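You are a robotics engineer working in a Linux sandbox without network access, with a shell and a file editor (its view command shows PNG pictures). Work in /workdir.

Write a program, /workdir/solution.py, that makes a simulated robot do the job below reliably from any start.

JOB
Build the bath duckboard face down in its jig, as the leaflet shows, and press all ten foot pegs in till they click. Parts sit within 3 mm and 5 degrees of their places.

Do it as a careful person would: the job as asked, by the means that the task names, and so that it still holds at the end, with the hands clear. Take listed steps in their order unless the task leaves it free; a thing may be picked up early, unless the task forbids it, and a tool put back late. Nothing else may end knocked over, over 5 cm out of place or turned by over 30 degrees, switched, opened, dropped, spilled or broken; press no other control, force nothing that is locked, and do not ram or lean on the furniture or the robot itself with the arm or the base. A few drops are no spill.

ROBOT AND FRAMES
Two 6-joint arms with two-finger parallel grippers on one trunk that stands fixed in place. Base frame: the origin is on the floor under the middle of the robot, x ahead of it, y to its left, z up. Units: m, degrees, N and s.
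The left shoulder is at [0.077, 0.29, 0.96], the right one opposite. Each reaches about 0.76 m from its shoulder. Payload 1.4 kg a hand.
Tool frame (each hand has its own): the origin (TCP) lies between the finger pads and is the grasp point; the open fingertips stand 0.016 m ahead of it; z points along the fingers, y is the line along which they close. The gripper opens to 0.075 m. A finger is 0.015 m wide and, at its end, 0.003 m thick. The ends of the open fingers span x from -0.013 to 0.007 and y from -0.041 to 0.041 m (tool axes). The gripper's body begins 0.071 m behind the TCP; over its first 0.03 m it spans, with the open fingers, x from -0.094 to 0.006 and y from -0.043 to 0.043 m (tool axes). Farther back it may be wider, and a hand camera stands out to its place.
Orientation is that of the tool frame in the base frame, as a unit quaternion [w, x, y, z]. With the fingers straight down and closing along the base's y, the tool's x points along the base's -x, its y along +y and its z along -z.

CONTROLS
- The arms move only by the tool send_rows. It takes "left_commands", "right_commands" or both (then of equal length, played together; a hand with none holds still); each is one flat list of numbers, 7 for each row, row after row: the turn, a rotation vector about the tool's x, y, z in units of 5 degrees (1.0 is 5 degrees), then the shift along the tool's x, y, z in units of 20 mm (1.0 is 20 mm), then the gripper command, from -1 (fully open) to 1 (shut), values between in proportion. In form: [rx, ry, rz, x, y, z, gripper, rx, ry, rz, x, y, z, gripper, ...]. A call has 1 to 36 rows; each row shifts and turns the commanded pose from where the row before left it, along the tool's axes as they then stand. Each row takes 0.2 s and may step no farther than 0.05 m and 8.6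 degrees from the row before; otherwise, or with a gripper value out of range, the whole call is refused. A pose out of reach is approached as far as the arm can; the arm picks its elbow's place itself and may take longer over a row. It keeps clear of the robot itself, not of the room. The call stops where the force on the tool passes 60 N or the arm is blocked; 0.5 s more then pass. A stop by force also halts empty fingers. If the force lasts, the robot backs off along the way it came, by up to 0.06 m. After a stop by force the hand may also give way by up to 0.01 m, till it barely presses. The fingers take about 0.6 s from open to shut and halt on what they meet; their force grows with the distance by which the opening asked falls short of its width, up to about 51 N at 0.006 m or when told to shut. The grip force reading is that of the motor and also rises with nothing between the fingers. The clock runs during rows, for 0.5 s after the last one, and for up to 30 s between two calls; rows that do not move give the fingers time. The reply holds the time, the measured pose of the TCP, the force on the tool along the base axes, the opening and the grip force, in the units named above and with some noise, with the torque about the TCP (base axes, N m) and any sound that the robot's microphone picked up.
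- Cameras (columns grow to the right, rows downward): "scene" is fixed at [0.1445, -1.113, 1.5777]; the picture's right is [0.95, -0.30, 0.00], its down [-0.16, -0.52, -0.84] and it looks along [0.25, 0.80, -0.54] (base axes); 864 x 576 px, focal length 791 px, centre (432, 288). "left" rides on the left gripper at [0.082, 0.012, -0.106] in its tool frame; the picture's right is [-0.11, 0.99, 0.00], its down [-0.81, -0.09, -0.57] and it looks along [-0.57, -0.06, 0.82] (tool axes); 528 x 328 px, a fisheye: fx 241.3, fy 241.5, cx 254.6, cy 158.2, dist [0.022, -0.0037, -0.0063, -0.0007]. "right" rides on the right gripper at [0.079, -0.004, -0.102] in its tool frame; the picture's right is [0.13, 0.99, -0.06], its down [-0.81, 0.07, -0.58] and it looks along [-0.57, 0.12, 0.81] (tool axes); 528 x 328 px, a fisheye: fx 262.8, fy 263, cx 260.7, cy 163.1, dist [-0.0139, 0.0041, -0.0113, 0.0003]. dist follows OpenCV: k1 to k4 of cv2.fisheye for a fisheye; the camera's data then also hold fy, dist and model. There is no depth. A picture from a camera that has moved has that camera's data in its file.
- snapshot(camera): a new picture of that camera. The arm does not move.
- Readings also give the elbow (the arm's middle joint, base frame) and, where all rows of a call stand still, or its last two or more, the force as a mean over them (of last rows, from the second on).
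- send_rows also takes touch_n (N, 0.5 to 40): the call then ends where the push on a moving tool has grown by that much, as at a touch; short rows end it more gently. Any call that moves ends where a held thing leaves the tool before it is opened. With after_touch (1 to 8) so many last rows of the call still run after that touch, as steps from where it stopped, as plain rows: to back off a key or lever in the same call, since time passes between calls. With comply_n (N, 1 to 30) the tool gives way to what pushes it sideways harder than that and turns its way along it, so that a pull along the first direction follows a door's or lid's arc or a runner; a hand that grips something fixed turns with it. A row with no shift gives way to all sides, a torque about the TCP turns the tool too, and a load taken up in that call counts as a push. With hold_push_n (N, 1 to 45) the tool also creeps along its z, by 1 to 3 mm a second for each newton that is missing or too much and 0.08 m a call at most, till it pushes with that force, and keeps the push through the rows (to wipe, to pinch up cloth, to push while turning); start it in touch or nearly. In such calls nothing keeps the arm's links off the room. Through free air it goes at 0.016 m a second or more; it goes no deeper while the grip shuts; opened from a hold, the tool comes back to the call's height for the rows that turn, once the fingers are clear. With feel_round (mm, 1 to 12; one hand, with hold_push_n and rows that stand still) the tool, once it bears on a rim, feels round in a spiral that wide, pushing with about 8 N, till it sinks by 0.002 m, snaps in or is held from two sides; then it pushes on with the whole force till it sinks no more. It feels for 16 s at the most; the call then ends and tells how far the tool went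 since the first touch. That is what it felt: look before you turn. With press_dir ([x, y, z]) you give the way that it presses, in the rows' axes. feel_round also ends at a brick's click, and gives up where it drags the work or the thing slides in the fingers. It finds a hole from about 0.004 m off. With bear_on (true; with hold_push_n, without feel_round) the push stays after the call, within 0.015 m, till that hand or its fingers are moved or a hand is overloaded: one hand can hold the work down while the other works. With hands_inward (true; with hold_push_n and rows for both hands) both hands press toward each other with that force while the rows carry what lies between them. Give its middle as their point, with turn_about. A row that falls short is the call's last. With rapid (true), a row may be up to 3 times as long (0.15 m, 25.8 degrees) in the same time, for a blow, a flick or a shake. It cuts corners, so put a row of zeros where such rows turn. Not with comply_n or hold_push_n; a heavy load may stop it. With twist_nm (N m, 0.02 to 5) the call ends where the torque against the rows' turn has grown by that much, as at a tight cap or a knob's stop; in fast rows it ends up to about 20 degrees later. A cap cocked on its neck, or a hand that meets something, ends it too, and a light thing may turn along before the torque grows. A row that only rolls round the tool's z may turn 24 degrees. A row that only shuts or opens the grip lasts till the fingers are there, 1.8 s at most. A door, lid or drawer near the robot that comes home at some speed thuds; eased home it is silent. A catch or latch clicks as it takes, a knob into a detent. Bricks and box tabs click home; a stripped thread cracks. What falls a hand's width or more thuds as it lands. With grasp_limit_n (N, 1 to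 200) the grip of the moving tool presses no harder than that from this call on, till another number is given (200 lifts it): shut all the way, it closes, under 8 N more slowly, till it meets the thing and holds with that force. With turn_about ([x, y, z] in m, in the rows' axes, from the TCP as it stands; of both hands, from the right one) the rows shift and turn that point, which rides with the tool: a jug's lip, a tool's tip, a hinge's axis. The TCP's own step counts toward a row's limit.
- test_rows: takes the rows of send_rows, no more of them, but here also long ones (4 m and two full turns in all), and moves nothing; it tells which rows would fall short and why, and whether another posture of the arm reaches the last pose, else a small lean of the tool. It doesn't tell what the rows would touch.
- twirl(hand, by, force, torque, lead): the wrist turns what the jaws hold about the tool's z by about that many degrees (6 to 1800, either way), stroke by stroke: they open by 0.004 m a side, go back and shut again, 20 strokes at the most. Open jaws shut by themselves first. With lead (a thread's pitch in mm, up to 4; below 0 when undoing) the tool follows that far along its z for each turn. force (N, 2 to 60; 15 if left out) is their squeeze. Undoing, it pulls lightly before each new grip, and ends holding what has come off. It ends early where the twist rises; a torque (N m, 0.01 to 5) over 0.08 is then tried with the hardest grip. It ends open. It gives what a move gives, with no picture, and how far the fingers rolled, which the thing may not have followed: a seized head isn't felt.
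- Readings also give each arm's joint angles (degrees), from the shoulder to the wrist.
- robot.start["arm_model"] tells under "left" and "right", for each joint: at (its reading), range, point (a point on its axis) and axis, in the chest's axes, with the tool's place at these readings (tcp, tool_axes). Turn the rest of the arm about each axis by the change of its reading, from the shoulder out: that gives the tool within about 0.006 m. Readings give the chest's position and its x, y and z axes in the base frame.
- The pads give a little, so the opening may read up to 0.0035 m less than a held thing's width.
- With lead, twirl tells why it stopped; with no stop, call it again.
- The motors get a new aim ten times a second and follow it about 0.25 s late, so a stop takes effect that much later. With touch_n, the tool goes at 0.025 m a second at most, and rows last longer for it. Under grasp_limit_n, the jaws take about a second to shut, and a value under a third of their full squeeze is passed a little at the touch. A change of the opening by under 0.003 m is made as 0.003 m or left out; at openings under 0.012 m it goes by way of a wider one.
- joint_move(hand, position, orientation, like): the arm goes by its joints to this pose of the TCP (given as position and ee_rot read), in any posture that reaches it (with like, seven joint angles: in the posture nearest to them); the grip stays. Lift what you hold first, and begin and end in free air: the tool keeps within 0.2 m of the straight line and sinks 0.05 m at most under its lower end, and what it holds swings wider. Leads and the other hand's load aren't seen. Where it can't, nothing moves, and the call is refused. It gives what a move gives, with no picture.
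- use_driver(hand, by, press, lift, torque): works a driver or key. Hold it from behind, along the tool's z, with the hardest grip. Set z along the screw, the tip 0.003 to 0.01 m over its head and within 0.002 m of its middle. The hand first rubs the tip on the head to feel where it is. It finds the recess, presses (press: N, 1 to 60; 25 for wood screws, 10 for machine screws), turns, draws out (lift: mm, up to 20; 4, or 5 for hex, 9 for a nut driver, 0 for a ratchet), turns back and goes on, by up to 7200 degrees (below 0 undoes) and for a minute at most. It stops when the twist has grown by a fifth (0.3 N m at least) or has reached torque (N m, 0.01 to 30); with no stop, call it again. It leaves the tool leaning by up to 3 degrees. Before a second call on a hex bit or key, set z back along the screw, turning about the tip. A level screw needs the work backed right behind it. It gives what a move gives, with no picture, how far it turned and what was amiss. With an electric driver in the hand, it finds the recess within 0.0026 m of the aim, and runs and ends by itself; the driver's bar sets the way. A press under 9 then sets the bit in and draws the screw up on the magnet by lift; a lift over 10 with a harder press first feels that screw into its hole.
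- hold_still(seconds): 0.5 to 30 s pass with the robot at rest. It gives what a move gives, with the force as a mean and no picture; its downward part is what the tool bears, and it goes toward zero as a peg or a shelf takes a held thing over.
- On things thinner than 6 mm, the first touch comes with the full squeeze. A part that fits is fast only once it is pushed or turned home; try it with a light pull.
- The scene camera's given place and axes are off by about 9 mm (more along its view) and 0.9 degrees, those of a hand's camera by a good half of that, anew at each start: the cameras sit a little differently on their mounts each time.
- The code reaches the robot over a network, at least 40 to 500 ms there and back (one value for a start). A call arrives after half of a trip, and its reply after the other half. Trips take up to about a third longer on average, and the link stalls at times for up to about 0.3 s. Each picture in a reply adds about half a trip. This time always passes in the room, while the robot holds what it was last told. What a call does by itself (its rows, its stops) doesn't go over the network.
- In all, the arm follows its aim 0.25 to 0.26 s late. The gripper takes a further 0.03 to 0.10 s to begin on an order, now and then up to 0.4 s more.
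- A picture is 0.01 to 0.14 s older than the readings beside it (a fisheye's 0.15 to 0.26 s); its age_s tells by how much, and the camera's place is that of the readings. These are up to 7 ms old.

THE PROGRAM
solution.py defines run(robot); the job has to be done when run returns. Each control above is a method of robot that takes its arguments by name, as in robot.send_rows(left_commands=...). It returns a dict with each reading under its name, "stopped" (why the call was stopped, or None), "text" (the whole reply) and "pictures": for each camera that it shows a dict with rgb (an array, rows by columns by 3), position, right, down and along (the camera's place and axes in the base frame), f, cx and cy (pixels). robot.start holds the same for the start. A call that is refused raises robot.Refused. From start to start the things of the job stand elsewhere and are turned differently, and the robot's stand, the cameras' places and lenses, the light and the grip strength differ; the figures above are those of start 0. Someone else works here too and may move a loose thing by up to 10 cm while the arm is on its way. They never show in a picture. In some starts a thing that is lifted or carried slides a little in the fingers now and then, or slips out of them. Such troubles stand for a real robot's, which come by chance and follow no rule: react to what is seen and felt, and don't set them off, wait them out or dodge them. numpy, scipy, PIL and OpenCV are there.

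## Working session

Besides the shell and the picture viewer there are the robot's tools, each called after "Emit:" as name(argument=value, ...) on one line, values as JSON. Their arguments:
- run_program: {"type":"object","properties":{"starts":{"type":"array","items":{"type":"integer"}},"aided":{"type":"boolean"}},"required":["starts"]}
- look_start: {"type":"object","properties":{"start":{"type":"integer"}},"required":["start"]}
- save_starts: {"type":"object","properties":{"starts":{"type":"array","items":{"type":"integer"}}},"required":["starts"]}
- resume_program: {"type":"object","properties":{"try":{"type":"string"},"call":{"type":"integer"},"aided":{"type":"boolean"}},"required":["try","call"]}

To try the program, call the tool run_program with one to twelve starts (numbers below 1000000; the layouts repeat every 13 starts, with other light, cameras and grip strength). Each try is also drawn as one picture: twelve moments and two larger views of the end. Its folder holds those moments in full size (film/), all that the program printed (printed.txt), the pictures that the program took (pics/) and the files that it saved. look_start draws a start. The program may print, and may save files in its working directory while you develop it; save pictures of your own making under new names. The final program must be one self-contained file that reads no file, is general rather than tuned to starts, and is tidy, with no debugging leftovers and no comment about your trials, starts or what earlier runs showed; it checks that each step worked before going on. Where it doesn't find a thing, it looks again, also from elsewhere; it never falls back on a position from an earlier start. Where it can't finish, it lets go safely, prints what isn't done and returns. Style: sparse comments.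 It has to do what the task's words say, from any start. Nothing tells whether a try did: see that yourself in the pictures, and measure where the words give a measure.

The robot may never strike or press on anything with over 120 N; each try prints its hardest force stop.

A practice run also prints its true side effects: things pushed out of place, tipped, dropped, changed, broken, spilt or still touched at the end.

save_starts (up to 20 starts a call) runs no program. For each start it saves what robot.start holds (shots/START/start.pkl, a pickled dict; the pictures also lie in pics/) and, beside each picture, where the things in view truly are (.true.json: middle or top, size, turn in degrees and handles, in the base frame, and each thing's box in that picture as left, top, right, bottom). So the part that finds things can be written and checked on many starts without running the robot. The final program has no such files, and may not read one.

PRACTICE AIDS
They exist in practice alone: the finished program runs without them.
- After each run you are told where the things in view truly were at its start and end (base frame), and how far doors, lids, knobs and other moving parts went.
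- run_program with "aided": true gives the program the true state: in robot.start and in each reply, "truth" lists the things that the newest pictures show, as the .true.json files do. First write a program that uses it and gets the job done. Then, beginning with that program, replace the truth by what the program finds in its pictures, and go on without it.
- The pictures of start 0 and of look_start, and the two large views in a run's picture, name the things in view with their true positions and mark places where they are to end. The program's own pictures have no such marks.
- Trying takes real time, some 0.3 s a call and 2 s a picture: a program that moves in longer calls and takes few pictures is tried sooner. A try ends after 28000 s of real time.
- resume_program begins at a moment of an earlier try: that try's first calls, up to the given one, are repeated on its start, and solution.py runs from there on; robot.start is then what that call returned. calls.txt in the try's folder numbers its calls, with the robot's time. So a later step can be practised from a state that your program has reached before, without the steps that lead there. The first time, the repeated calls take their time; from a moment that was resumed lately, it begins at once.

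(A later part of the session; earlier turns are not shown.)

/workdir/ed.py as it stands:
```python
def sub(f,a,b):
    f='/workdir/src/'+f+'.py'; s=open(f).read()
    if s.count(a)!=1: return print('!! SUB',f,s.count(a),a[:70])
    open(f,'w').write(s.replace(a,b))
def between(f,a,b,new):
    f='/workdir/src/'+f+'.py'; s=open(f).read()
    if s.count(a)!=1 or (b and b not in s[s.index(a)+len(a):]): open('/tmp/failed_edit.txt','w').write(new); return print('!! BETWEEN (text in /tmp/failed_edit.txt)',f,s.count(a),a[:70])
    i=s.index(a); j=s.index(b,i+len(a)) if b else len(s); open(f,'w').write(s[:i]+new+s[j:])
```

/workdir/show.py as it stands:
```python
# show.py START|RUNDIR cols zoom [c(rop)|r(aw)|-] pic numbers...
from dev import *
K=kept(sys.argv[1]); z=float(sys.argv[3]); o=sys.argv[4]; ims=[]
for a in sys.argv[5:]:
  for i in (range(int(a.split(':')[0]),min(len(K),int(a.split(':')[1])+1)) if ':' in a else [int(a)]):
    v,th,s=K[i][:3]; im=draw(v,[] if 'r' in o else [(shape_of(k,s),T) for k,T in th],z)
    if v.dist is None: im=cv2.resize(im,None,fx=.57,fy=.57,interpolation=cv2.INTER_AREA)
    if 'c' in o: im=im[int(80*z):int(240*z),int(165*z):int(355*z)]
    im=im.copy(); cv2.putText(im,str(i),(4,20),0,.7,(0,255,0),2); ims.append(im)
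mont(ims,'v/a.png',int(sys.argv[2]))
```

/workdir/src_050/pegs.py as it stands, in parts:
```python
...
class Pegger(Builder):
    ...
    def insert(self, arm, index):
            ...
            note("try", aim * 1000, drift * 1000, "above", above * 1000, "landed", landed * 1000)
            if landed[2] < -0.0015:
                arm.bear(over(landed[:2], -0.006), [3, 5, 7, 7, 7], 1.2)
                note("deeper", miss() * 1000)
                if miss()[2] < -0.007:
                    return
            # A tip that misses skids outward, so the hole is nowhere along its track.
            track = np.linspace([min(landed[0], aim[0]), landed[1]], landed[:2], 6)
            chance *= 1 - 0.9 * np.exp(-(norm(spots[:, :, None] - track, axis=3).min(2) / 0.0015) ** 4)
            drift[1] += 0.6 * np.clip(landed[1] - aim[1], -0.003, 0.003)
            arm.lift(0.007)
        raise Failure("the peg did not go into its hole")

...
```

```bash
cd /workdir && python show.py 050_start163 3 3 c 85 86 87 88 89 94 && awk '{c=substr($1,2)+0} c>=170 && c<=400' runs/050_start164/notes.txt | grep -E 'try|hold|refit peg|HOP|eased' | cut -d' ' -f3- | cut -c1-110
```

```text
p64 HOP U [415.8 -109.7 775.3] left tilt 20.00 lean 0.00 open 32.00 7
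p65   refit peg 1.00 21 [0.02 0.22 -0.00 -6.3 -0.82 -4.2]
p65 hold [2.8 0.00 17.5] 20.47
p66   refit peg 0.81 26 [-0.08 1.1 0.00 2.1 0.03 0.19]
p66 hold [0.89 0.02 18.0] 21.56
p67   refit peg 0.97 33 [-0.19 0.31 0.00 0.05 -0.16 -0.05]
p67 hold [0.88 -0.16 18.1] 21.87
p67 try [0.00 0.00] [1.0 0.00] above [-0.67 -2.0 6.6] landed [-0.86 -0.93 -3.8]
p67 try [1.0 0.00] [1.0 -0.56] above [1.2 -0.11 8.5] landed [-0.89 0.30 -3.7]
p67 try [1.5 0.00] [1.0 -0.38] above [-1.2 0.29 5.7] landed [0.40 0.90 -3.9]
p67 try [2.0 0.00] [1.0 0.16] above [0.15 0.18 5.7] landed [1.9 0.34 -6.0]
p67 eased [2.2 -1.2 -3.0]
p67 HOP U [472.0 -192.4 775.2] right tilt 25.00 lean 0.00 open 32.00 9
p68   refit peg 1.00 21 [0.27 0.51 0.00 -3.5 0.65 -4.3]
p68 hold [4.2 0.00 17.9] 26.07
p69   refit peg 0.92 35 [0.01 1.8 0.00 -0.63 0.32 0.96]
p69 hold [4.5 0.32 16.7] 27.84
p70   refit peg 0.97 37 [0.05 0.60 -0.00 0.04 0.01 0.04]
p70 hold [4.5 0.34 16.7] 28.44
p70 try [0.00 0.00] [1.0 0.00] above [-1.6 1.1 7.8] landed [-2.8 0.56 -3.7]
p70 try [0.00 0.00] [1.0 0.34] above [-2.1 -1.4 5.3] landed [-0.67 -0.32 -4.3]
p70 try [1.5 0.00] [1.0 0.15] above [0.31 -0.98 8.9] landed [1.5 -1.1 -4.0]
p70 try [1.0 0.50] [1.0 -0.51] above [1.1 -0.62 8.5] landed [-0.37 0.21 -4.2]
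p71   refit peg 0.97 38 [-0.09 0.47 0.00 -0.11 -0.01 -0.10]
p71 hold [4.7 0.32 16.7] 28.91
p71 try [2.0 0.50] [1.0 -0.68] above [1.3 0.67 6.5] landed [-0.40 2.1 -3.9]
p71 try [2.5 0.50] [1.0 0.29] above [0.83 -0.90 5.8] landed [1.7 1.2 -5.1]
p71 eased [-0.21 1.3 -3.2]
p71 HOP U [459.3 -103.3 775.3] left tilt 30.00 lean 0.00 open 32.00 0
p72   refit peg 1.00 20 [-0.56 0.21 -0.00 -4.5 -1.3 -4.3]
p72 hold [5.3 0.00 17.3] 30.67
p73   refit peg 0.88 36 [-0.25 1.8 0.00 -0.41 -0.06 1.4]
p73 hold [5.0 -0.09 15.8] 32.49
p74   refit peg 0.83 34 [0.03 0.96 -0.00 -0.05 0.02 -0.07]
p74   refit peg 0.83 34 [0.07 0.64 -0.00 0.26 -0.02 -0.12]
p74 hold [5.2 -0.06 15.8] 33.44
p74 try [0.00 0.00] [1.0 0.00] above [-1.2 -0.39 8.7] landed [-1.4 0.24 -2.3]
p74 try [1.0 0.00] [1.0 0.15] above [-1.4 0.19 6.2] landed [-1.0 0.27 -2.3]
p74 try [1.5 0.00] [1.0 0.31] above [0.79 -0.85 7.5] landed [-0.60 -0.56 -2.5]
p74 try [1.5 0.00] [1.0 -0.03] above [-0.25 0.13 8.1] landed [1.0 -0.01 -2.5]
p74 eased [2.1 -0.33 -1.3]
p74 HOP U [428.6 -198.6 775.3] right tilt 30.00 lean 0.00 open 32.00 8
p75   refit peg 1.00 21 [0.43 0.20 0.00 -3.3 0.97 -4.0]
p75 hold [4.6 0.00 17.5] 30.50
p76   refit peg 0.85 35 [0.32 2.4 -0.00 -1.4 0.19 0.90]
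p76 hold [5.5 0.22 15.9] 32.87
p77   refit peg 0.90 37 [0.24 0.29 -0.00 -0.07 0.17 0.01]
p77 hold [5.5 0.41 15.9] 33.16
p77 try [0.00 0.00] [1.0 0.00] above [-2.9 1.2 3.7] landed [-0.29 0.31 -3.8]
p77 try [1.5 0.00] [1.0 0.19] above [-0.00 -1.7 3.6] landed [2.6 -0.74 -3.7]
p77 try [-2.0 0.00] [1.0 -0.26] above [-3.9 -1.6 5.2] landed [-1.5 0.82 -3.8]
p77 try [-2.0 -1.0] [1.0 0.24] above [-1.3 -0.97 6.9] landed [-1.4 0.62 -3.6]
p78   refit peg 0.80 33 [-0.14 0.29 0.00 -0.06 -0.07 0.08]
p78   refit peg 0.85 35 [-0.60 -0.19 0.00 -1.8 0.09 0.80]
p78 hold [5.6 0.33 15.8] 33.44
p78 try [1.5 1.0] [1.0 1.2] above [3.7 -1.2 9.4] landed [2.2 0.90 -3.8]
p78 eased [0.99 2.5 -2.1]
p78 HOP U [422.2 -154.1 775.2] left tilt 30.00 lean 0.00 open 32.00 5
p79   refit peg 1.00 21 [-0.28 -0.15 -0.00 -6.3 -1.8 -4.8]
p79 hold [5.8 0.00 17.2] 30.44
p80   refit peg 0.76 31 [-0.78 1.4 0.00 0.43 -0.48 1.5]
p80 hold [4.7 -0.55 16.0] 31.84
p81   refit peg 0.68 28 [0.24 -0.26 0.00 0.10 0.27 0.08]
p81   refit peg 0.73 30 [0.59 0.26 0.00 -0.24 0.12 0.12]
p81 hold [4.6 -0.26 16.0] 31.58
p81 try [0.00 0.00] [1.0 0.00] above [0.14 0.19 7.0] landed [-0.53 0.28 -3.1]
p81 try [1.5 0.00] [1.0 0.17] above [0.84 -0.27 6.6] landed [0.30 0.32 -3.6]
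p81 try [2.0 0.00] [1.0 0.36] above [-0.02 1.1 6.7] landed [-0.25 0.12 -3.4]
p81 try [2.5 0.00] [1.0 0.43] above [-1.5 -1.1 2.1] landed [1.5 -0.83 -3.2]
p81 eased [2.2 -1.3 -2.6]
p81 HOP U [465.7 -147.9 775.3] left tilt 35.00 lean 0.00 open 32.00 1
p82   refit peg 1.00 20 [-0.36 0.04 -0.00 -4.6 -1.9 -4.8]
p82 hold [5.0 0.00 17.6] 35.41
p83   refit peg 0.90 36 [-0.08 1.5 0.00 -0.60 -0.03 1.4]
p83 hold [4.8 -0.04 16.1] 36.91
p84   refit peg 0.90 36 [-0.02 0.51 0.00 0.04 -0.01 0.13]
p84 hold [4.7 -0.05 16.0] 37.42
p84 try [0.00 0.00] [1.0 0.00] above [-1.2 0.65 8.3] landed [-0.39 1.0 -2.2]
p84 try [1.0 -0.50] [1.0 0.63] above [0.05 -1.1 6.9] landed [-1.7 -0.60 -2.4]
p84 try [1.5 0.00] [1.0 0.57] above [-1.1 0.01 7.8] landed [-0.82 -0.34 -2.7]
p84 try [1.5 0.00] [1.0 0.37] above [0.04 -0.45 7.2] landed [-1.2 -0.84 -2.9]
p85   refit peg 0.83 34 [0.15 0.79 -0.00 0.02 0.00 0.07]
p85   refit peg 0.95 39 [0.14 1.9 -0.00 -1.8 -0.01 0.67]
p85 hold [4.7 -0.04 15.9] 38.21
p85 try [1.5 0.00] [1.0 -0.14] above [-0.11 -1.6 7.3] landed [-1.4 -0.76 -2.9]
p85 try [1.5 0.00] [1.0 -0.60] above [0.50 0.86 7.3] landed [-1.2 -0.07 -2.8]
p85 try [1.5 0.00] [1.0 -0.64] above [1.3 0.94 6.8] landed [0.01 0.54 -2.8]
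p85 try [2.0 0.00] [1.0 -0.32] above [0.43 0.72 6.9] landed [0.79 -0.01 -2.8]
p86   refit peg 0.78 32 [0.04 0.67 -0.00 -0.02 -0.08 0.02]
p86   refit peg 0.95 39 [-0.07 2.2 0.00 -2.3 -0.00 0.83]
p86 hold [6.2 -0.13 13.6] 41.04
p86 try [3.0 0.00] [1.0 -0.32] above [-0.83 -0.53 8.4] landed [0.20 -0.29 -2.2]
p86 try [3.0 0.00] [1.0 -0.50] above [0.97 -0.48 6.3] landed [1.9 -0.14 -7.0]
```

View /workdir/v/a.png

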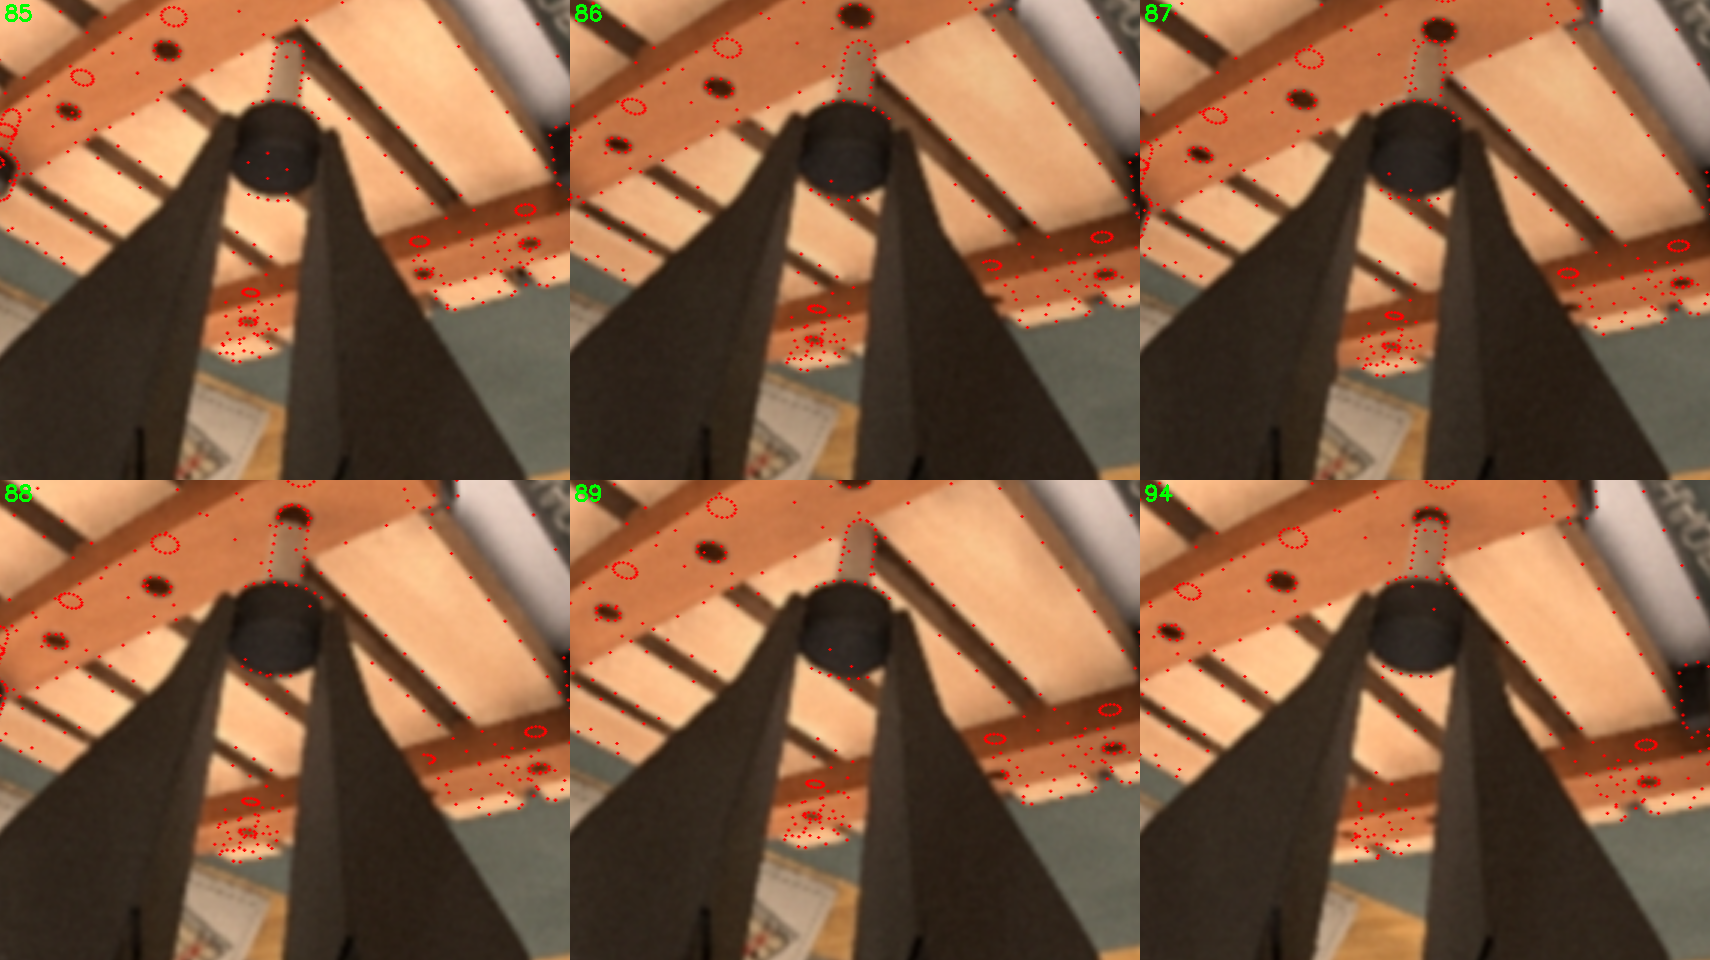

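```bash
cd /workdir && cat > t73.py <<'EOF'
import glob,re,pickle
import numpy as np
import matplotlib
EOF
python t73.py 2>&1 | tail -1
cat > t73.py <<'EOF'
import glob,re,pickle,cv2
import numpy as np
np.set_printoptions(precision=2,suppress=True,linewidth=160)
V=lambda l:[np.array(x.split(),float) for x in re.findall(r'\[(.*?)\]',l)]
INS=[]
for d in sorted(glob.glob('runs/04[79]_start*')+glob.glob('runs/05?_start*')):
    cur=None
    if not glob.glob(d+'/notes.txt'): continue
    for l in open(d+'/notes.txt'):
        if ' HOP ' in l: cur=dict(run=d[5:],side='left' if ' left ' in l else 'right',tries=[],ok=False); INS.append(cur)
        elif cur is None: continue
        elif ' put ' in l and not cur['tries']: cur['tilt']=float(l.split()[6]); cur['q']=V(l)[0]
        elif ' try ' in l: cur['tries'].append(V(l))
        elif ' push ' in l and l.split()[-1]!='0': cur['ok']=True
INS=[i for i in INS if i['tries']]
pickle.dump(INS,open('ins.pkl','wb'))
print(np.bincount([len(i['tries']) for i in INS]))
ok=[i for i in INS if i['ok']]
hit=np.array([i['tries'][-1][3][:2] for i in ok]); print('hit',hit.mean(0),hit.std(0))
for name,sel in (('pos',lambda i:i['tilt']>0),('neg',lambda i:i['tilt']<=0)):
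    pass
f=np.array([np.r_[i['tries'][0][3][:2],len(i['tries'])==1,i['tilt'],i['q'][1],i['q'][2]] for i in INS])
print('first hit',f[f[:,2]==1,:2].mean(0),f[f[:,2]==1,:2].std(0),'first miss',f[f[:,2]==0,:2].mean(0),f[f[:,2]==0,:2].std(0))
for lo,hi in ((0,27),(27,35),(35,45),(45,70)):
    g=f[(f[:,3]>=lo)&(f[:,3]<hi)]; h=np.array([i['tries'][-1][3][:2] for i in ok if lo<=i['tilt']<hi])
    print('tilt',lo,hi,len(g),'rate',g[:,2].mean().round(2),'land',g[:,:2].mean(0),g[:,:2].std(0),'hole',h.mean(0),h.std(0))
for lo,hi in ((0,35),(35,45),(45,55),(55,90)):
    g=f[(f[:,4]>=lo)&(f[:,4]<hi)]; h=np.array([i['tries'][-1][3][:2] for i in ok if lo<=i['q'][1]<hi])
    print('q1',lo,hi,len(g),'rate',g[:,2].mean().round(2),'land',g[:,:2].mean(0),g[:,:2].std(0),'hole',h.mean(0),h.std(0))
# drift autocorrelation within an insertion
a=[];b=[]
for i in INS:
    e=[t[3][:2]-(t[0]-t[1]) for t in i['tries']]
    a+=e[:-1];b+=e[1:]
a=np.array(a);b=np.array(b)
print('drift mean',a.mean(0),'sd',a.std(0),'corr',[np.corrcoef(a[:,k],b[:,k])[0,1].round(2) for k in (0,1)])
m=np.array([t[3][:2]-i['tries'][-1][3][:2] for i in ok for t in i['tries'][:-1]])
r=np.hypot(*m.T); h=np.histogram(r,np.arange(0,5.1,.5))[0]; print('miss dist',h,(h/np.diff(np.arange(0,5.1,.5)**2)).round(1))
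im=np.full((500,1400,3),255,np.uint8)
for k,(P,c) in enumerate(((m,(0,0,255)),(hit,(0,140,0)))):
    o=np.array([350+700*k,250])
    for R in (1,2,3): cv2.circle(im,tuple(map(int,o)),50*R,(200,200,200),1)
    for p in P: cv2.circle(im,tuple(map(int,o+50*p)),3,c,-1)
cv2.imwrite('v/a.png',im)
EOF
python t73.py
```

```text
ModuleNotFoundError: No module named 'matplotlib'
[  0 155  47  10   8   2   2   0   1   1   2   0   0   0   1   0   0   0   1]
hit [-0.46  0.02] [1.04 0.71]
first hit [-0.42 -0.  ] [0.85 0.69] first miss [0.95 0.17] [2.49 0.97]
tilt 0 27 51 rate 0.57 land [-1.01 -0.02] [1.05 0.58] hole [-0.48  0.04] [1.09 0.61]
tilt 27 35 41 rate 0.71 land [-0.3  -0.02] [0.91 0.62] hole [-0.06 -0.04] [1.02 0.71]
tilt 35 45 43 rate 0.84 land [0.01 0.13] [0.92 0.7 ] hole [-0.1   0.07] [1.  0.8]
tilt 45 70 94 rate 0.65 land [0.71 0.11] [2.15 0.97] hole [-0.79  0.01] [0.91 0.72]
q1 0 35 49 rate 0.59 land [0.63 0.13] [2.49 0.83] hole [-0.6  -0.02] [1.01 0.71]
q1 35 45 35 rate 0.63 land [ 0.36 -0.12] [1.96 0.77] hole [-0.48  0.  ] [1.06 0.68]
q1 45 55 80 rate 0.74 land [-0.46  0.01] [1.11 0.67] hole [-0.36  0.02] [1.06 0.64]
q1 55 90 66 rate 0.68 land [-0.02  0.15] [1.21 0.9 ] hole [-0.46  0.05] [1.01 0.8 ]
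drift mean [1.43 0.09] sd [2.18 0.85] corr [np.float64(0.5), np.float64(0.33)]
miss dist [ 0  5  4 18 27 19 18 10  7 12] [ 0.   6.7  3.2 10.3 12.   6.9  5.5  2.7  1.6  2.5]
```

```bash
cd /workdir && cat > t74.py <<'EOF'
import numpy as np
from scipy import ndimage
from numpy.linalg import norm
spots=np.mgrid[-18:19,-8:9].transpose(1,2,0)*.5
def trial(rng,out,inw,R,S):
    hole=rng.standard_t(4,2)*[1.0,.45]+[-.3,0]; cap=rng.uniform(.9,1.8); sys=rng.normal(size=2)*[1.0,.35]+[.5,0]; skid=rng.choice([0,3.])
    chance=1/(1+((spots/[3,1.3])**2).sum(2))**2; drift=np.array([1.,0])
    for n in range(18):
        aim=spots.reshape(-1,2)[ndimage.gaussian_filter(chance,2).argmax()]
        p=aim-drift+sys+rng.normal(size=2)*[.7,.6]
        if norm(p-hole)<cap: return n+1
        p=p+[rng.uniform(.3,1)*skid,0]
        track=np.linspace([min(p[0],aim[0]),p[1]],p,6)
        chance*=1-S*np.exp(-(norm(spots[:,:,None]-track,axis=3).min(2)/R)**4)
        drift+=G*np.clip(p-aim,[-inw,-3],[out,3])
    return 25
for G,*a in ((.6,0,0,1.5,.9),(.6,.8,3,1.5,.9),(.6,.8,3,1.3,.85),(.4,.8,3,1.3,.85),(.4,.4,3,1.3,.85),(.3,1,3,1.3,.85),(.4,.8,3,1.1,.85),(.4,.8,3,1.3,.7),(.4,1.5,3,1.3,.85)):
    r=np.array([trial(np.random.default_rng(k),*a) for k in range(3000)]); print(G,a,r.mean().round(2),(r==1).mean().round(2),(r>8).mean().round(3),(r>18).mean().round(3))
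EOF
python t74.py; awk '{c=substr($1,2)+0} c>=152 && c<=200' runs/050_start162/notes.txt | grep -E 'miss|refit|plan|grasp|closed|slack|LEFT|SAID' | cut -d' ' -f1,3- | cut -c1-110
```

```text
0.6 [0, 0, 1.5, 0.9] 4.61 0.43 0.133 0.085
0.6 [0.8, 3, 1.5, 0.9] 4.16 0.43 0.116 0.061
0.6 [0.8, 3, 1.3, 0.85] 3.82 0.43 0.097 0.046
0.4 [0.8, 3, 1.3, 0.85] 3.75 0.43 0.099 0.042
0.4 [0.4, 3, 1.3, 0.85] 3.74 0.43 0.097 0.043
0.3 [1, 3, 1.3, 0.85] 3.77 0.43 0.098 0.046
0.4 [0.8, 3, 1.1, 0.85] 3.53 0.43 0.091 0.031
0.4 [0.8, 3, 1.3, 0.7] 3.48 0.43 0.086 0.029
0.4 [1.5, 3, 1.3, 0.85] 3.73 0.43 0.1 0.039
c152 p54   refit batten 0.99 92 [0.07 0.12 0.06 0.07 0.19 0.73]
c152 p54 LEFT [0.07 0.12 0.06 0.07 0.19 0.73]
c152 p54 plan batten 0 left 1.09 0 tilt 25.00 along -0.02 roll 0.00 face 0
c156 p55   refit batten 1.00 83 [-0.43 0.55 0.56 -1.3 -1.6 2.3]
c157 p55 at grasp [-0.13 0.29 0.02 3.2 -0.73 1.8] open 40.53
c158 p55 closed 21.70 22.51
c161 p56   refit batten 0.94 72 [-0.39 -0.24 0.19 -0.53 -0.20 0.92]
c163 p57   refit batten 0.91 70 [-0.02 0.00 -0.05 -0.04 -0.07 0.04]
c163 p57 miss [-0.07 0.12 -0.12 -0.06 -0.89 11.3]
c165 p58   refit batten 0.95 73 [-0.00 0.35 0.04 -0.15 0.02 0.07]
c165 p58 miss [-0.45 -0.50 -0.13 4.3 -0.19 4.6]
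c167 p59   refit batten 0.92 72 [-0.01 -0.03 -0.01 0.12 -0.02 -0.09]
c167 p59 miss [0.29 -0.34 0.05 -1.5 -0.21 4.0]
c169 p60   refit batten 0.92 71 [-0.01 -0.01 0.04 0.00 0.04 -0.01]
c169 p60 miss [-0.14 0.25 0.02 -0.84 -0.04 3.5]
c171 p61   refit batten 0.92 71 [-0.01 -0.00 -0.01 0.04 0.01 -0.02]
c171 p61 miss [0.00 0.19 -0.12 -0.77 -0.29 3.5]
c173 p62   refit batten 0.91 70 [-0.01 -0.02 -0.01 0.05 -0.02 -0.04]
c173 p62 miss [-0.05 0.27 -0.14 -0.66 -0.24 3.3]
c175 p63   refit batten 0.94 73 [-0.01 0.03 -0.05 -0.05 -0.03 0.03]
c175 p63 miss [0.12 0.18 -0.01 -1.0 -0.92 8.9]
c177 p64   refit batten 0.92 72 [-0.00 -0.03 0.03 0.13 0.01 -0.06]
c177 p64 miss [-0.16 -0.19 0.01 0.70 -0.11 3.2]
c179 p65   refit batten 0.91 70 [-0.01 0.04 0.02 -0.05 0.02 0.03]
c179 p65 miss [-0.21 0.12 0.08 -0.54 -0.06 3.2]
c181 p66   refit batten 0.91 71 [-0.01 -0.02 -0.02 -0.10 -0.02 0.03]
c181 p66 miss [-0.15 0.13 -0.11 -0.40 0.14 3.4]
c183 p67   refit batten 0.92 72 [-0.00 0.01 -0.01 0.02 -0.01 -0.02]
c183 p67 miss [-0.04 0.26 -0.02 -0.39 0.37 3.0]
c185 p68   refit batten 0.94 73 [-0.01 -0.00 -0.03 0.02 -0.05 0.01]
c185 p68 miss [-0.02 -0.18 -0.12 0.09 -0.08 3.2]
c187 p69   refit batten 0.94 73 [-0.00 0.02 -0.03 -0.12 -0.01 0.08]
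c187 p69 miss [-0.05 0.28 -0.11 -0.49 0.18 10.0]
c189 p70   refit batten 0.94 73 [-0.00 -0.02 0.03 0.12 0.03 -0.08]
c189 p70 miss [-0.17 -0.29 -0.03 0.26 -0.31 3.5]
c191 p71   refit batten 0.91 71 [-0.00 0.23 -0.01 0.00 0.00 -0.07]
c191 p71 miss [-0.11 0.27 -0.00 -0.32 -0.12 2.8]
c193 p72   refit batten 0.92 72 [-0.01 0.08 0.00 0.02 0.00 -0.04]
c193 p72 miss [0.07 0.15 -0.02 -0.29 -0.11 2.9]
c195 p73   refit batten 0.92 72 [-0.00 0.08 -0.01 0.07 0.00 -0.08]
c195 p73 miss [-0.06 -0.06 0.05 -0.55 -0.34 3.2]
c197 p74   refit batten 0.90 72 [0.00 0.16 -0.06 0.08 -0.08 -0.14]
c197 p74 miss [-0.18 0.27 -0.02 -0.31 -0.11 2.5]
c200 p75   refit batten 0.98 84 [-0.19 0.27 0.04 -0.47 0.02 0.26]
c200 p75 LEFT [-0.19 0.27 0.04 -0.47 0.02 0.26]
```

```bash
cd /workdir && python - <<'EOF'
from ed import *
sub('pegs','''chance *= 1 - 0.9 * np.exp(-(norm(spots[:, :, None] - track, axis=3).min(2) / 0.0015) ** 4)
            drift[1] += 0.6 * np.clip(landed[1] - aim[1], -0.003, 0.003)''','''chance *= 1 - 0.75 * np.exp(-(norm(spots[:, :, None] - track, axis=3).min(2) / 0.0013) ** 4)
            drift += 0.45 * np.clip(landed[:2] - aim, -0.003, [0.0012, 0.003])''')
EOF
cat build.sh; cat src/kin.py src/cam.py src/find.py; python -m pyflakes --version; python -m pylint --version
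```

```text
#!/bin/bash
# build.sh [extra]: development build (with notes); see final.sh for the clean one
cd /workdir; cat src/{kin,cam,shapes,fit,find,belief,arm,plan,world,job,pegs}.py $1 src/debug.py > solution.py; python -c "import ast;ast.parse(open('solution.py').read())"
import collections
import contextlib
import copy
import itertools

import cv2
import numpy as np
from numpy.linalg import inv, norm
from scipy import ndimage
from scipy.optimize import linear_sum_assignment
from scipy.sparse import csgraph
from scipy.spatial.transform import Rotation

UP = np.array([0.0, 0.0, 1.0])
DEG = np.pi / 180
BASES = {"left": np.array([0.06, 0.3, 0.96]), "right": np.array([0.06, -0.3, 0.96])}
LINKS = np.array([0.02, 0.264, 0.25224, 0.074])
CRANK = -13.76 * DEG
TOOL = np.array([0.044, 0.0, 0.1663])
LOWEST = np.array([-140, -80, 28, -85, -83, -114]) * DEG
HIGHEST = np.array([140, 114, 170, 85, 83, 114]) * DEG


def unit(v):
    return v / norm(v, axis=-1, keepdims=True)


def rot(vector):
    return cv2.Rodrigues(np.asarray(vector, float))[0]


def rotvec(matrix):
    return Rotation.from_matrix(matrix).as_rotvec()


def wrap(angle, period=2 * np.pi):
    return (angle + period / 2) % period - period / 2


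def heading(yaw):
    return np.array([np.cos(yaw), np.sin(yaw), 0.0])


def pose(R, p):
    T = np.zeros(np.broadcast_shapes(np.shape(R)[:-2], np.shape(p)[:-1]) + (4, 4))
    T[..., :3, :3], T[..., :3, 3], T[..., 3, 3] = R, p, 1
    return T


def apply(T, points):
    return np.asarray(points) @ np.swapaxes(T[..., :3, :3], -1, -2) + (T[:3, 3] if T.ndim == 2 else T[..., None, :3, 3])


def nudge(step):
    return pose(rot(step[:3]), step[3:6])


def six(T):
    return np.r_[rotvec(T[:3, :3]), T[:3, 3]]


def shift(vector):
    return pose(np.eye(3), vector)


def spin(yaw):
    return pose(about(2, yaw), np.zeros(3))


def yaw_of(T):
    return np.arctan2(T[1, 0], T[0, 0])


def about(axis, angle):
    """Turns about a base axis (0, 1 or 2), for one angle or an array of them."""
    angle = np.asarray(angle, float)
    i, j = (axis + 1) % 3, (axis + 2) % 3
    R = np.zeros(angle.shape + (3, 3))
    R[..., axis, axis] = 1
    R[..., i, i] = R[..., j, j] = np.cos(angle)
    R[..., j, i], R[..., i, j] = np.sin(angle), -np.sin(angle)
    return R


def tool_axes(yaw, tilt=0.0, lean=0.0):
    """Fingers down, then tilted ahead about their closing line, then leant to the left."""
    return about(2, yaw) @ about(0, lean) @ about(1, np.pi - np.asarray(tilt))


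def joints_at(side, q):
    """Shoulder, elbow and the two wrist points."""
    out = heading(q[0])
    angles = np.array([np.pi / 2, q[1], q[1] + q[2] + CRANK, q[1] + q[2] + q[3]])[:, None]
    return BASES[side] + np.cumsum(LINKS[:, None] * (np.sin(angles) * out + np.cos(angles) * UP), 0)


def forward(side, q):
    R = about(2, q[0]) @ about(1, q[1] + q[2] + q[3]) @ about(0, -q[4]) @ about(2, q[5])
    return pose(R, joints_at(side, q)[3] + R @ TOOL)


def inverse(side, T):
    """Joint angles for one tool pose or many."""
    R = T[..., :3, :3]
    wrist = T[..., :3, 3] - R @ TOOL - BASES[side]
    yaw = np.arctan2(wrist[..., 1], wrist[..., 0])
    local = about(2, -yaw) @ R
    pitch = np.arctan2(local[..., 0, 2], local[..., 2, 2]) % (2 * np.pi)
    r = np.hypot(wrist[..., 0], wrist[..., 1]) - LINKS[0] - LINKS[3] * np.sin(pitch)
    z = wrist[..., 2] - LINKS[3] * np.cos(pitch)
    upper, fore = LINKS[1:3]
    bend = np.arccos(np.clip((r * r + z * z - upper ** 2 - fore ** 2) / (2 * upper * fore), -1, 1))
    lift = np.arctan2(r, z) - np.arctan2(fore * np.sin(bend), upper + fore * np.cos(bend))
    return np.stack([yaw, lift, bend - CRANK, pitch - lift - bend + CRANK, np.arcsin(np.clip(local[..., 1, 2], -1, 1)),
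                     np.arctan2(local[..., 1, 0], local[..., 1, 1])], -1)


def jacobian(side, q, point=(0, 0, 0)):
    """Shift of a tool point (rows 0-2) and turn (rows 3-5) per joint, in base axes."""
    T, (shoulder, elbow, wrist, flange) = forward(side, q), joints_at(side, q)
    across = heading(q[0] + np.pi / 2)
    axes = np.array([UP, across, across, across, np.cross(unit(flange - wrist), across), T[:3, 2]])
    pivots = np.array([BASES[side], shoulder, elbow, wrist, flange, flange])
    return np.r_[np.cross(axes, apply(T, point) - pivots).T, axes.T]


def levers(q):
    """Lever of the hand's weight about each joint."""
    upper, fore, hand = np.moveaxis(np.cumsum(q[..., 1:4], -1), -1, 0)
    wrist = 0.14 * np.sin(hand)
    elbow = wrist + LINKS[2] * np.sin(fore + CRANK)
    return np.stack([0 * hand, elbow + LINKS[1] * np.sin(upper), elbow, wrist, 0.07 * np.sin(q[..., 4]), 0 * hand], -1)


class View:
    """A picture with its lens; T is the camera's pose in the room."""

    def __init__(self, picture):
        self.rgb = cv2.GaussianBlur(np.asarray(picture["rgb"], np.float32), (0, 0), 0.6)
        self.faintest = 1 + 2 * np.percentile(np.abs(self.rgb[:, 1:] - self.rgb[:, :-1]).mean(2), 50)
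        axes = np.array([picture[k] for k in ("right", "down", "along")], float).T
        self.T = pose(Rotation.from_matrix(axes).as_matrix(), picture["position"])
        self.focal = np.array([picture["f"], picture.get("fy", picture["f"])], float)
        self.centre = np.array([picture["cx"], picture["cy"]], float) - 0.5
        self.dist = np.asarray(picture["dist"], float) if picture.get("model") == "fisheye" else None
        self.usable = np.zeros(self.rgb.shape[:2], np.float32)
        self.usable[3:-3, 3:-3] = 1
        if self.dist is not None:
            v, u = np.indices(self.usable.shape)
            self.usable[np.hypot(u - u.mean(), v - v.mean()) > 0.95 * u.mean()] = 0

    def bend(self, angle):
        a2, k = angle * angle, self.dist
        return angle * (1 + a2 * (k[0] + a2 * (k[1] + a2 * (k[2] + a2 * k[3]))))

    def project(self, points):
        local = apply(inv(self.T), points)
        if self.dist is None:
            return local[..., :2] / np.maximum(local[..., 2:], 0.02) * self.focal + self.centre
        radius = np.maximum(np.hypot(local[..., 0], local[..., 1]), 1e-9)
        angle = np.arctan2(radius, local[..., 2])
        bent = self.bend(np.minimum(angle, 1.25)) + np.maximum(angle - 1.25, 0)
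        return local[..., :2] * (bent / radius)[..., None] * self.focal + self.centre

    def on_level(self, points, z):
        """Where the sight lines through points meet a level."""
        rays = points - self.T[:3, 3]
        return self.T[:3, 3] + rays * (z - self.T[2, 3]) / rays[..., 2:]

    def without(self, lumps, grow=3):
        """The same view with the outlines of some convex point sets ruled out."""
        other = copy.copy(self)
        other.usable = self.usable.copy()
        for lump in lumps:
            lump = lump[apply(inv(self.T), lump)[:, 2] > 0.005]
            if len(lump) > 2:
                hull = cv2.convexHull(np.int32(np.round(self.project(lump))))
                cv2.fillConvexPoly(other.usable, hull, 0)
                cv2.polylines(other.usable, [hull], True, 0, 2 * grow)
        return other


def sample(image, uv):
    uv = np.asarray(uv, np.float32)
    if uv.ndim == 2:
        return sample(image, uv[None])[0] if len(uv) else np.zeros((0,) + image.shape[2:])
    return cv2.remap(image, uv, None, cv2.INTER_LINEAR)


def from_above(view, z, cell):
    """The work area redrawn from above: its points, colours and where the view shows it."""
    points = np.stack(np.meshgrid(np.arange(0.15, 0.85, cell), np.arange(-0.65, 0.8, cell), [z], indexing="ij"), -1)[:, :, 0]
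    uv = view.project(points)
    return points, sample(view.rgb, uv), sample(view.usable, uv) > 0.99


def peaks(score, size, floor):
    cells = np.argwhere((score == ndimage.maximum_filter(score, size)) & (score > floor))
    return tuple(cells[np.argsort(-score[tuple(cells.T)])].T)


def disc(size):
    return cv2.getStructuringElement(cv2.MORPH_ELLIPSE, (size, size))


def darkness(rgb):
    """By what share each cell is darker than what lies round it."""
    grey = rgb[..., :2].mean(2) + 10
    return np.minimum(1 - grey / cv2.morphologyEx(grey, cv2.MORPH_CLOSE, disc(9)), 0.4)


def match_marks(view, z, marked, clear, period, keep, measure=darkness):
    """Poses at which some points fall on marks and the clear ones do not."""
    cell = 0.003
    points, rgb, shown = from_above(view, z, cell)
    marks = cv2.GaussianBlur(measure(rgb) * shown, (0, 0), 0.8)
    found = []
    for yaw in np.arange(0, period, 2.5 * DEG):
        kernel = np.zeros((121, 121), np.float32)
        for spots, weight in ((marked, 1), (clear, -1)):
            np.add.at(kernel, tuple(np.int32(np.round(spots @ about(2, yaw).T / cell + 60)).T[:2]), weight / len(spots))
        score = cv2.filter2D(marks, -1, kernel, borderType=cv2.BORDER_CONSTANT)
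        best = np.unravel_index(score.argmax(), score.shape)
        found.append((score[best], pose(about(2, yaw), points[best])))
    return [T for _, T in sorted(found, key=lambda entry: -entry[0])[:keep]]


def find_jig(view, level, scale):
    fits = []
    for size in (scale - 0.02, scale + 0.02):
        shape = jig_shape(size)
        grid = np.mgrid[-0.128:0.129:0.004, -0.112:0.113:0.004, 0.003:0.004].reshape(3, -1).T * size
        gap = (np.abs(grid[:, None] - shape.boxes[1:, :3]) - shape.boxes[1:, 3:]).max(2).min(1)
        for T in match_marks(view, level + PLATE * size, grid[gap < 0], grid[(gap > 0.005) & (gap < 0.03)], np.pi, 2):
            fits.append(search(view, shape, T, [1.5, 1.5, 2, 6, 6, 6], count=500))
    return max(fits, key=merit)


def find_block(view, level, scale):
    """The best fit of the pegs' block; its support also counts how even its top is and how dark its holes are."""
    def rated(found):
        top, marks = (view.project(apply(found.T, points)) for points in (between, holes[:, None] + 0.003 * ring))
        top, marks = (np.log(sample(view.rgb, uv) + 10)[shown] for uv, shown in (
            (top, sample(view.usable, top) > 0.99), (marks, sample(view.usable, marks).min(1) > 0.99)))
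        if len(marks) < 4 or len(top) < 20:
            return found._replace(support=0.0)
        even = (np.abs(top - np.median(top, 0)).max(1) < 0.2).mean()
        dark = ((marks - np.median(top, 0)).mean(2).min(1) < -0.15).mean()
        return found._replace(support=found.support * min(even / 0.65, dark / 0.8, 1))

    shape, holes, ring = drilled_shape(scale, BLOCK, []), BLOCK_HOLES * scale, about(2, np.arange(8) * np.pi / 4)[:, 0]
    between = (holes[:, None] + 0.018 * ring).reshape(-1, 3)
    fits = [rated(search(view, shape, T @ shift([step, 0, 0]), [0.7, 0.7, 3, 5, 5, 4], count=300))
            for T in match_marks(view, level + BLOCK[2], holes, between, 2 * np.pi, 6) for step in (-0.046, 0, 0.046)]
    return max(fits, key=merit)


def dark_spots(view, z):
    """Where a view has small round marks that may be holes."""
    points, rgb, shown = from_above(view, z, 0.0015)
    grey = cv2.GaussianBlur(rgb[..., 0], (0, 0), 1.0) + 10
    ring = cv2.circle(np.zeros((13, 13), np.uint8), (6, 6), 5, 1)
    score = (1 - grey / cv2.erode(grey, ring)) * cv2.erode(np.uint8(shown), ring)
    return points[peaks(score, 7, 0.15)][:80]


def hole_rows(spots, holes):
    """Poses of a bar at which two, or of a longer row at least three, of its holes fall on spots."""
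    poses = []
    a, b = spots[np.array(np.triu_indices(len(spots), 1))]
    for first, last in itertools.combinations(holes, 2):
        for k in np.flatnonzero(np.abs(norm(b - a, axis=1) / (last - first) - 1) < 0.07):
            row = a[k] + np.outer((holes - first) / (last - first), b[k] - a[k])
            T = pose(about(2, np.arctan2(*(b[k] - a[k])[1::-1]) % np.pi), row.mean(0))
            hits = (norm(row[:, None] - spots, axis=2).min(1) < 0.004).sum()
            if hits >= min(len(holes), 3) and not any(np.allclose(T, other, atol=[0.05] * 3 + [0.004]) for other in poses):
                poses.append(T)
    return poses


def find_bars(view, scale, heights):
    """The slats and battens that a view shows, the clearest first; some are the same bar read differently."""
    rated = []
    for z in heights:
        spots = dark_spots(view, z)
        for kind, holes in (("slat", SLAT_HOLES), ("batten", BATTEN_HOLES)):
            shape = bar_shape(scale, kind)
            for T in hole_rows(spots, scale * holes[:, 0]):
                found = fit(view, shape, T, [3, 1.5, 1.5, 4, 4, 5], reaches=(3, 2, 2))
                if found.support > 0.75 and found.count > 0.62 * len(shape.rows):
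                    rated.append((merit(found), kind, found))
    return [(kind, found) for _, kind, found in sorted(rated, key=lambda entry: -entry[0])]


def same_bar(first, second):
    T = inv(first) @ second
    return abs(T[0, 3]) < 0.18 and abs(T[1, 3]) < 0.016 and abs(T[0, 0]) > 0.98


def find_plain_bar(view, kind, scale, z, known):
    """The best fit of a bar that shows no holes, and which of its faces is up."""
    def warmth(rgb):
        tint = np.log(rgb + 10) @ np.float32([1, -0.6 if kind == "slat" else -1, 0])
        return np.minimum(cv2.morphologyEx(tint, cv2.MORPH_TOPHAT, disc(19)), 0.25)

    axis, guesses, rated = np.outer(np.linspace(-0.11, 0.11, 45), [scale, 0, 0]), [], []
    beside, elsewhere = np.r_[axis + [0, 0.03, 0], axis - [0, 0.03, 0]], view.without(known, 1)
    for T in match_marks(elsewhere, z, axis, beside, np.pi, 40, warmth):
        if len(guesses) < 4 and not any(same_bar(T, other) for other in guesses):
            guesses.append(T)
    for T, (face, end) in itertools.product(guesses, ((1, 0), (2, 0) if kind == "slat" else (1, np.pi))):
        shape = bar_shape(scale, kind, face)
        found = search(view, shape, T @ spin(end), [2, 1, 2, 10, 5, 6])
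        uv = view.project(apply(found.T, 0.9 * axis))
        shades = np.log(sample(view.rgb, uv) + 10)[sample(elsewhere.usable, uv) > 0.99]
        wooden = len(shades) > 25 and np.median(shades @ [1, 0, -1]) > 0.15 and np.percentile(np.abs(np.diff(shades.T)), 90) < 0.08
        rated.append((found._replace(support=merit(found) / len(shape.rows) * wooden), face))
    return max(rated, key=lambda entry: entry[0].support)


def upside_down(view, kind, T, scale):
    """Whether a slat shows no hole, or a batten the light and dark bands of its lugs."""
    zones = SLAT_HOLES[:, 0] if kind == "slat" else BATTEN_HOLES[1:, 0] - PITCH / 2
    x, y = np.mgrid[-0.011:0.011:23j, -1:1:8j].reshape(2, -1)
    points = np.stack(np.broadcast_arrays(zones[:, None] + x, y * (0.002 if kind == "slat" else 0.007), 0), -1)
    uv = view.project(apply(T, scale * points))
    shades = np.log(sample(view.rgb, uv).mean(2) + 10).reshape(-1, 23, 8).mean(2)[sample(view.usable, uv).min(1) > 0.99]
    steps = shades[:, 3:] - shades[:, :-3]
    marked = (np.minimum(steps.max(1), -steps.min(1)) > 0.07).sum()
    return marked == 0 < len(shades) if kind == "slat" else marked > 1


def round_heads(view, z):
    """Where a view has dark round things of the size of a peg's head."""
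    cell = 0.0015
    points, rgb, shown = from_above(view, z, cell)
    green = cv2.GaussianBlur(np.log(rgb[..., 1] + 10), (0, 0), 1.0)
    slope = np.array(np.gradient(green))
    slope *= shown / (norm(slope, axis=0) + 0.015)
    outward = np.mgrid[-8:9, -8:9] * cell
    radius = norm(outward, axis=0) + 1e-9
    ring = np.exp(-((radius - HEAD_R) / 0.0012) ** 2)
    score = sum(cv2.filter2D(part, -1, axis / radius * ring / ring.sum()) for part, axis in zip(slope, outward))
    return points[peaks(score * shown, 7, 0.45)][:60]


def pale_shanks(view, z):
    """Middles and directions of short pale bars with something dark at an end."""
    cell = 0.0015
    points, rgb, shown = from_above(view, z, cell)
    shades = cv2.GaussianBlur(np.log(rgb + 10), (0, 0), 0.8)
    pallor, grey = shades @ np.float32([-1, 1, 1]), shades.mean(2)
    cells = np.argwhere(cv2.morphologyEx(pallor, cv2.MORPH_TOPHAT, np.ones((7, 7), np.uint8)) * shown > 0.15)[:20000]
    score, yaws = np.zeros(shown.shape), np.zeros(shown.shape)
    for yaw in np.arange(36 * bool(len(cells))) * 10 * DEG:
        def at(image, spots):
            offsets = np.array(spots) * 0.001 / cell @ about(2, yaw)[:2, :2].T
            return sample(image, (cells + offsets[:, None])[..., ::-1])
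        along = [(-6, 0), (0, 0), (6, 0)]
        beside = np.sort(at(pallor, [(-4, 7), (5, 7), (-4, -7), (5, -7), (16, 0)]), 0)[-3:].mean(0)
        head = at(grey, [(-15, 0), (-15, 4), (-15, -4)]).mean(0)
        here = np.minimum(at(pallor, along).min(0) - beside, at(grey, along).min(0) - head - 0.2)
        better = here > score[tuple(cells.T)]
        score[tuple(cells[better].T)], yaws[tuple(cells[better].T)] = here[better], yaw
    best = peaks(score, 9, 0.15)
    return list(zip(points[best], yaws[best]))[:60]


def resting(view, point, height, things, floor):
    """Where the sight line through a point is that high over the floor, or over a top that it meets."""
    spots = [(view.on_level(point, thing.place[2] + height), thing) for thing in things]
    return [view.on_level(point, floor + height)] + [
        spot for spot, thing in spots if thing.shape.distance(apply(inv(thing.T), spot - height * UP)) < 0.003]


def lying(head, yaw, scale, slope=0.0):
    """Pose of a peg on its side, with its head at a point and its tip toward a heading and down a slope."""
    R = about(2, yaw) @ about(1, slope - np.pi / 2)
    return pose(R, head - scale * R @ HEAD)


def stance(T):
    """1 for an upright peg, 0 for a lying one and -1 for one on its head."""
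    return int(T[2, 2] / 0.8)


def peg_merit(view, shape, found, things):
    """How well a fitted peg shows: its edges, an evenly dark head and a pale shank."""
    eye = view.T[:3, 3]

    def shades(points):
        hidden = [thing.shape.hides(apply(inv(thing.T), eye), apply(inv(thing.T), points), 0.0005) for thing in things]
        uv = view.project(points)
        return np.log(sample(view.rgb, uv)[(sample(view.usable, uv) > 0.99) & ~np.any(hidden, 0)].mean(1) + 10)

    if found.count < 18:
        return 0.0
    middle, way = apply(found.T, HEAD), stance(found.T)
    across = unit(np.cross(middle - eye, view.T[:3, 0]))
    circle = about(2, np.arange(12) * 30 * DEG)[:, :2, 0] @ [across, np.cross(unit(middle - eye), across)]
    head = shades(middle + np.r_[0.0055 * circle, 0.003 * circle])
    ground = shades(middle + 0.0125 * circle + 0.02 * unit(eye - middle))
    shank = shades(apply(found.T, np.outer([-0.028, -0.024, -0.02], UP) * shape.scale))
    if len(head) < 12 or len(ground) < 5:
        return 0.0
    dark = np.percentile(head, 60 + 25 * way)
    pale = 1.0 if way > 0 else np.median(shank) - dark if len(shank) else 0.0
    contrast = np.percentile(ground, 80) - dark + 0.6 * (way == 0)
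    return found.support * min(pale / 0.45, contrast / 0.35, 1) - 0.1 * (way < 0)


def things_near(things, point, reach):
    return [thing for thing in things if thing.shape.distance(apply(inv(thing.T), point)) < reach]


def usual_pegs(view, s, level, things, mouths):
    """Guesses, each with its spread, at pegs that stand in a hole or at the block, lie about or stand on their heads."""
    for mouth in mouths:
        yield shift(mouth + (HEAD_H + 0.007) * UP), [3, 3, 0.1, 1.2, 1.2, 5]
    for point, yaw in pale_shanks(view, level + 0.008):
        for middle, way in itertools.product(resting(view, point, s * HEAD_R, things, level - MAT / 3), (yaw, yaw + np.pi)):
            yield lying(middle - 0.016 * s * heading(way), way, s), [8, 6, 0.1, 3, 3, 3]
    for top in round_heads(view, level + 0.004 + s * (PEG_L - HEAD_H / 2)) - s * HEAD:
        if any(thing.kind == "block" and thing.shape.distance(apply(inv(thing.T), top) * [1, 1, 0]) < 0.008 for thing in things):
            yield shift(top), [2, 2, 0.1, 3, 3, 1]
    for point in round_heads(view, level + 0.01):
        for middle in resting(view, point, s * HEAD_H / 2, things, level - MAT / 3):
            yield pose(about(0, np.pi), middle + s * HEAD), [2, 2, 0.1, 3, 3, 3]


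def leaning_pegs(view, s, level, things):
    """Guesses at pegs that have fallen on the slats or battens with their tips down."""
    ring = about(2, np.arange(16) * np.pi / 8)[:, 0]
    for point in round_heads(view, level + 0.04):
        for head in resting(view, point, s * HEAD_R, [thing for thing in things if thing.kind in ("slat", "batten")], level)[1:]:
            inside, outside = (np.log(sample(view.rgb, view.project(head + radius * ring)).mean(1) + 10) for radius in (0.0062, 0.014))
            if np.ptp(inside) < 0.82 * (np.percentile(outside, 70) - inside.mean()):
                for T in (lying(head, yaw * DEG, s, 60 * DEG) for yaw in range(0, 360, 30)):
                    if not any(things_near(things, apply(T, k * HEAD), -0.001) for k in (1, 3, 5)):
                        yield T, [8, 8, 0.1, 2, 2, 2]


def find_pegs(view, shape, guesses, things, known):
    """The fits of those guesses that the view bears out and that are no known peg."""
    def new(T):
        return 0.19 < T[0, 3] < 0.77 and not any(same_peg(view, other.T, T) for other in known + kept)

    rated, kept = [], []
    for T, spread in guesses:
        near = things_near(things, T[:3, 3], 0.08)
        if new(T) and peg_merit(view, shape, fit(view, shape, T, spread, near, (4, 3, 2)), near) > 0.4:
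            found = search(view, shape, T, spread, near, 200)
            rated.append(found._replace(support=peg_merit(view, shape, found, near), information=found.information + inv(covariance(spread))))
    for found in sorted(rated, key=lambda found: -found.support * merit(found)):
        if found.support > np.interp(norm((found.T - view.T)[:3, 3]), [0.22, 0.36], [0.63, 0.75]) and new(found.T):
            kept.append(found)
    return kept


def same_peg(view, first, second):
    """Whether two poses of a peg cover each other in a view."""
    a, b = (view.on_level(apply(T, [HEAD] if stance(T) else [HEAD, 4 * HEAD]), first[2, 3]) for T in (first, second))
    return norm(a[0] - b[0]) < 0.012 or norm(a[:, None] - b, axis=2).min() < 0.005
python3.13: No module named pyflakes
python3.13: No module named pylint
```

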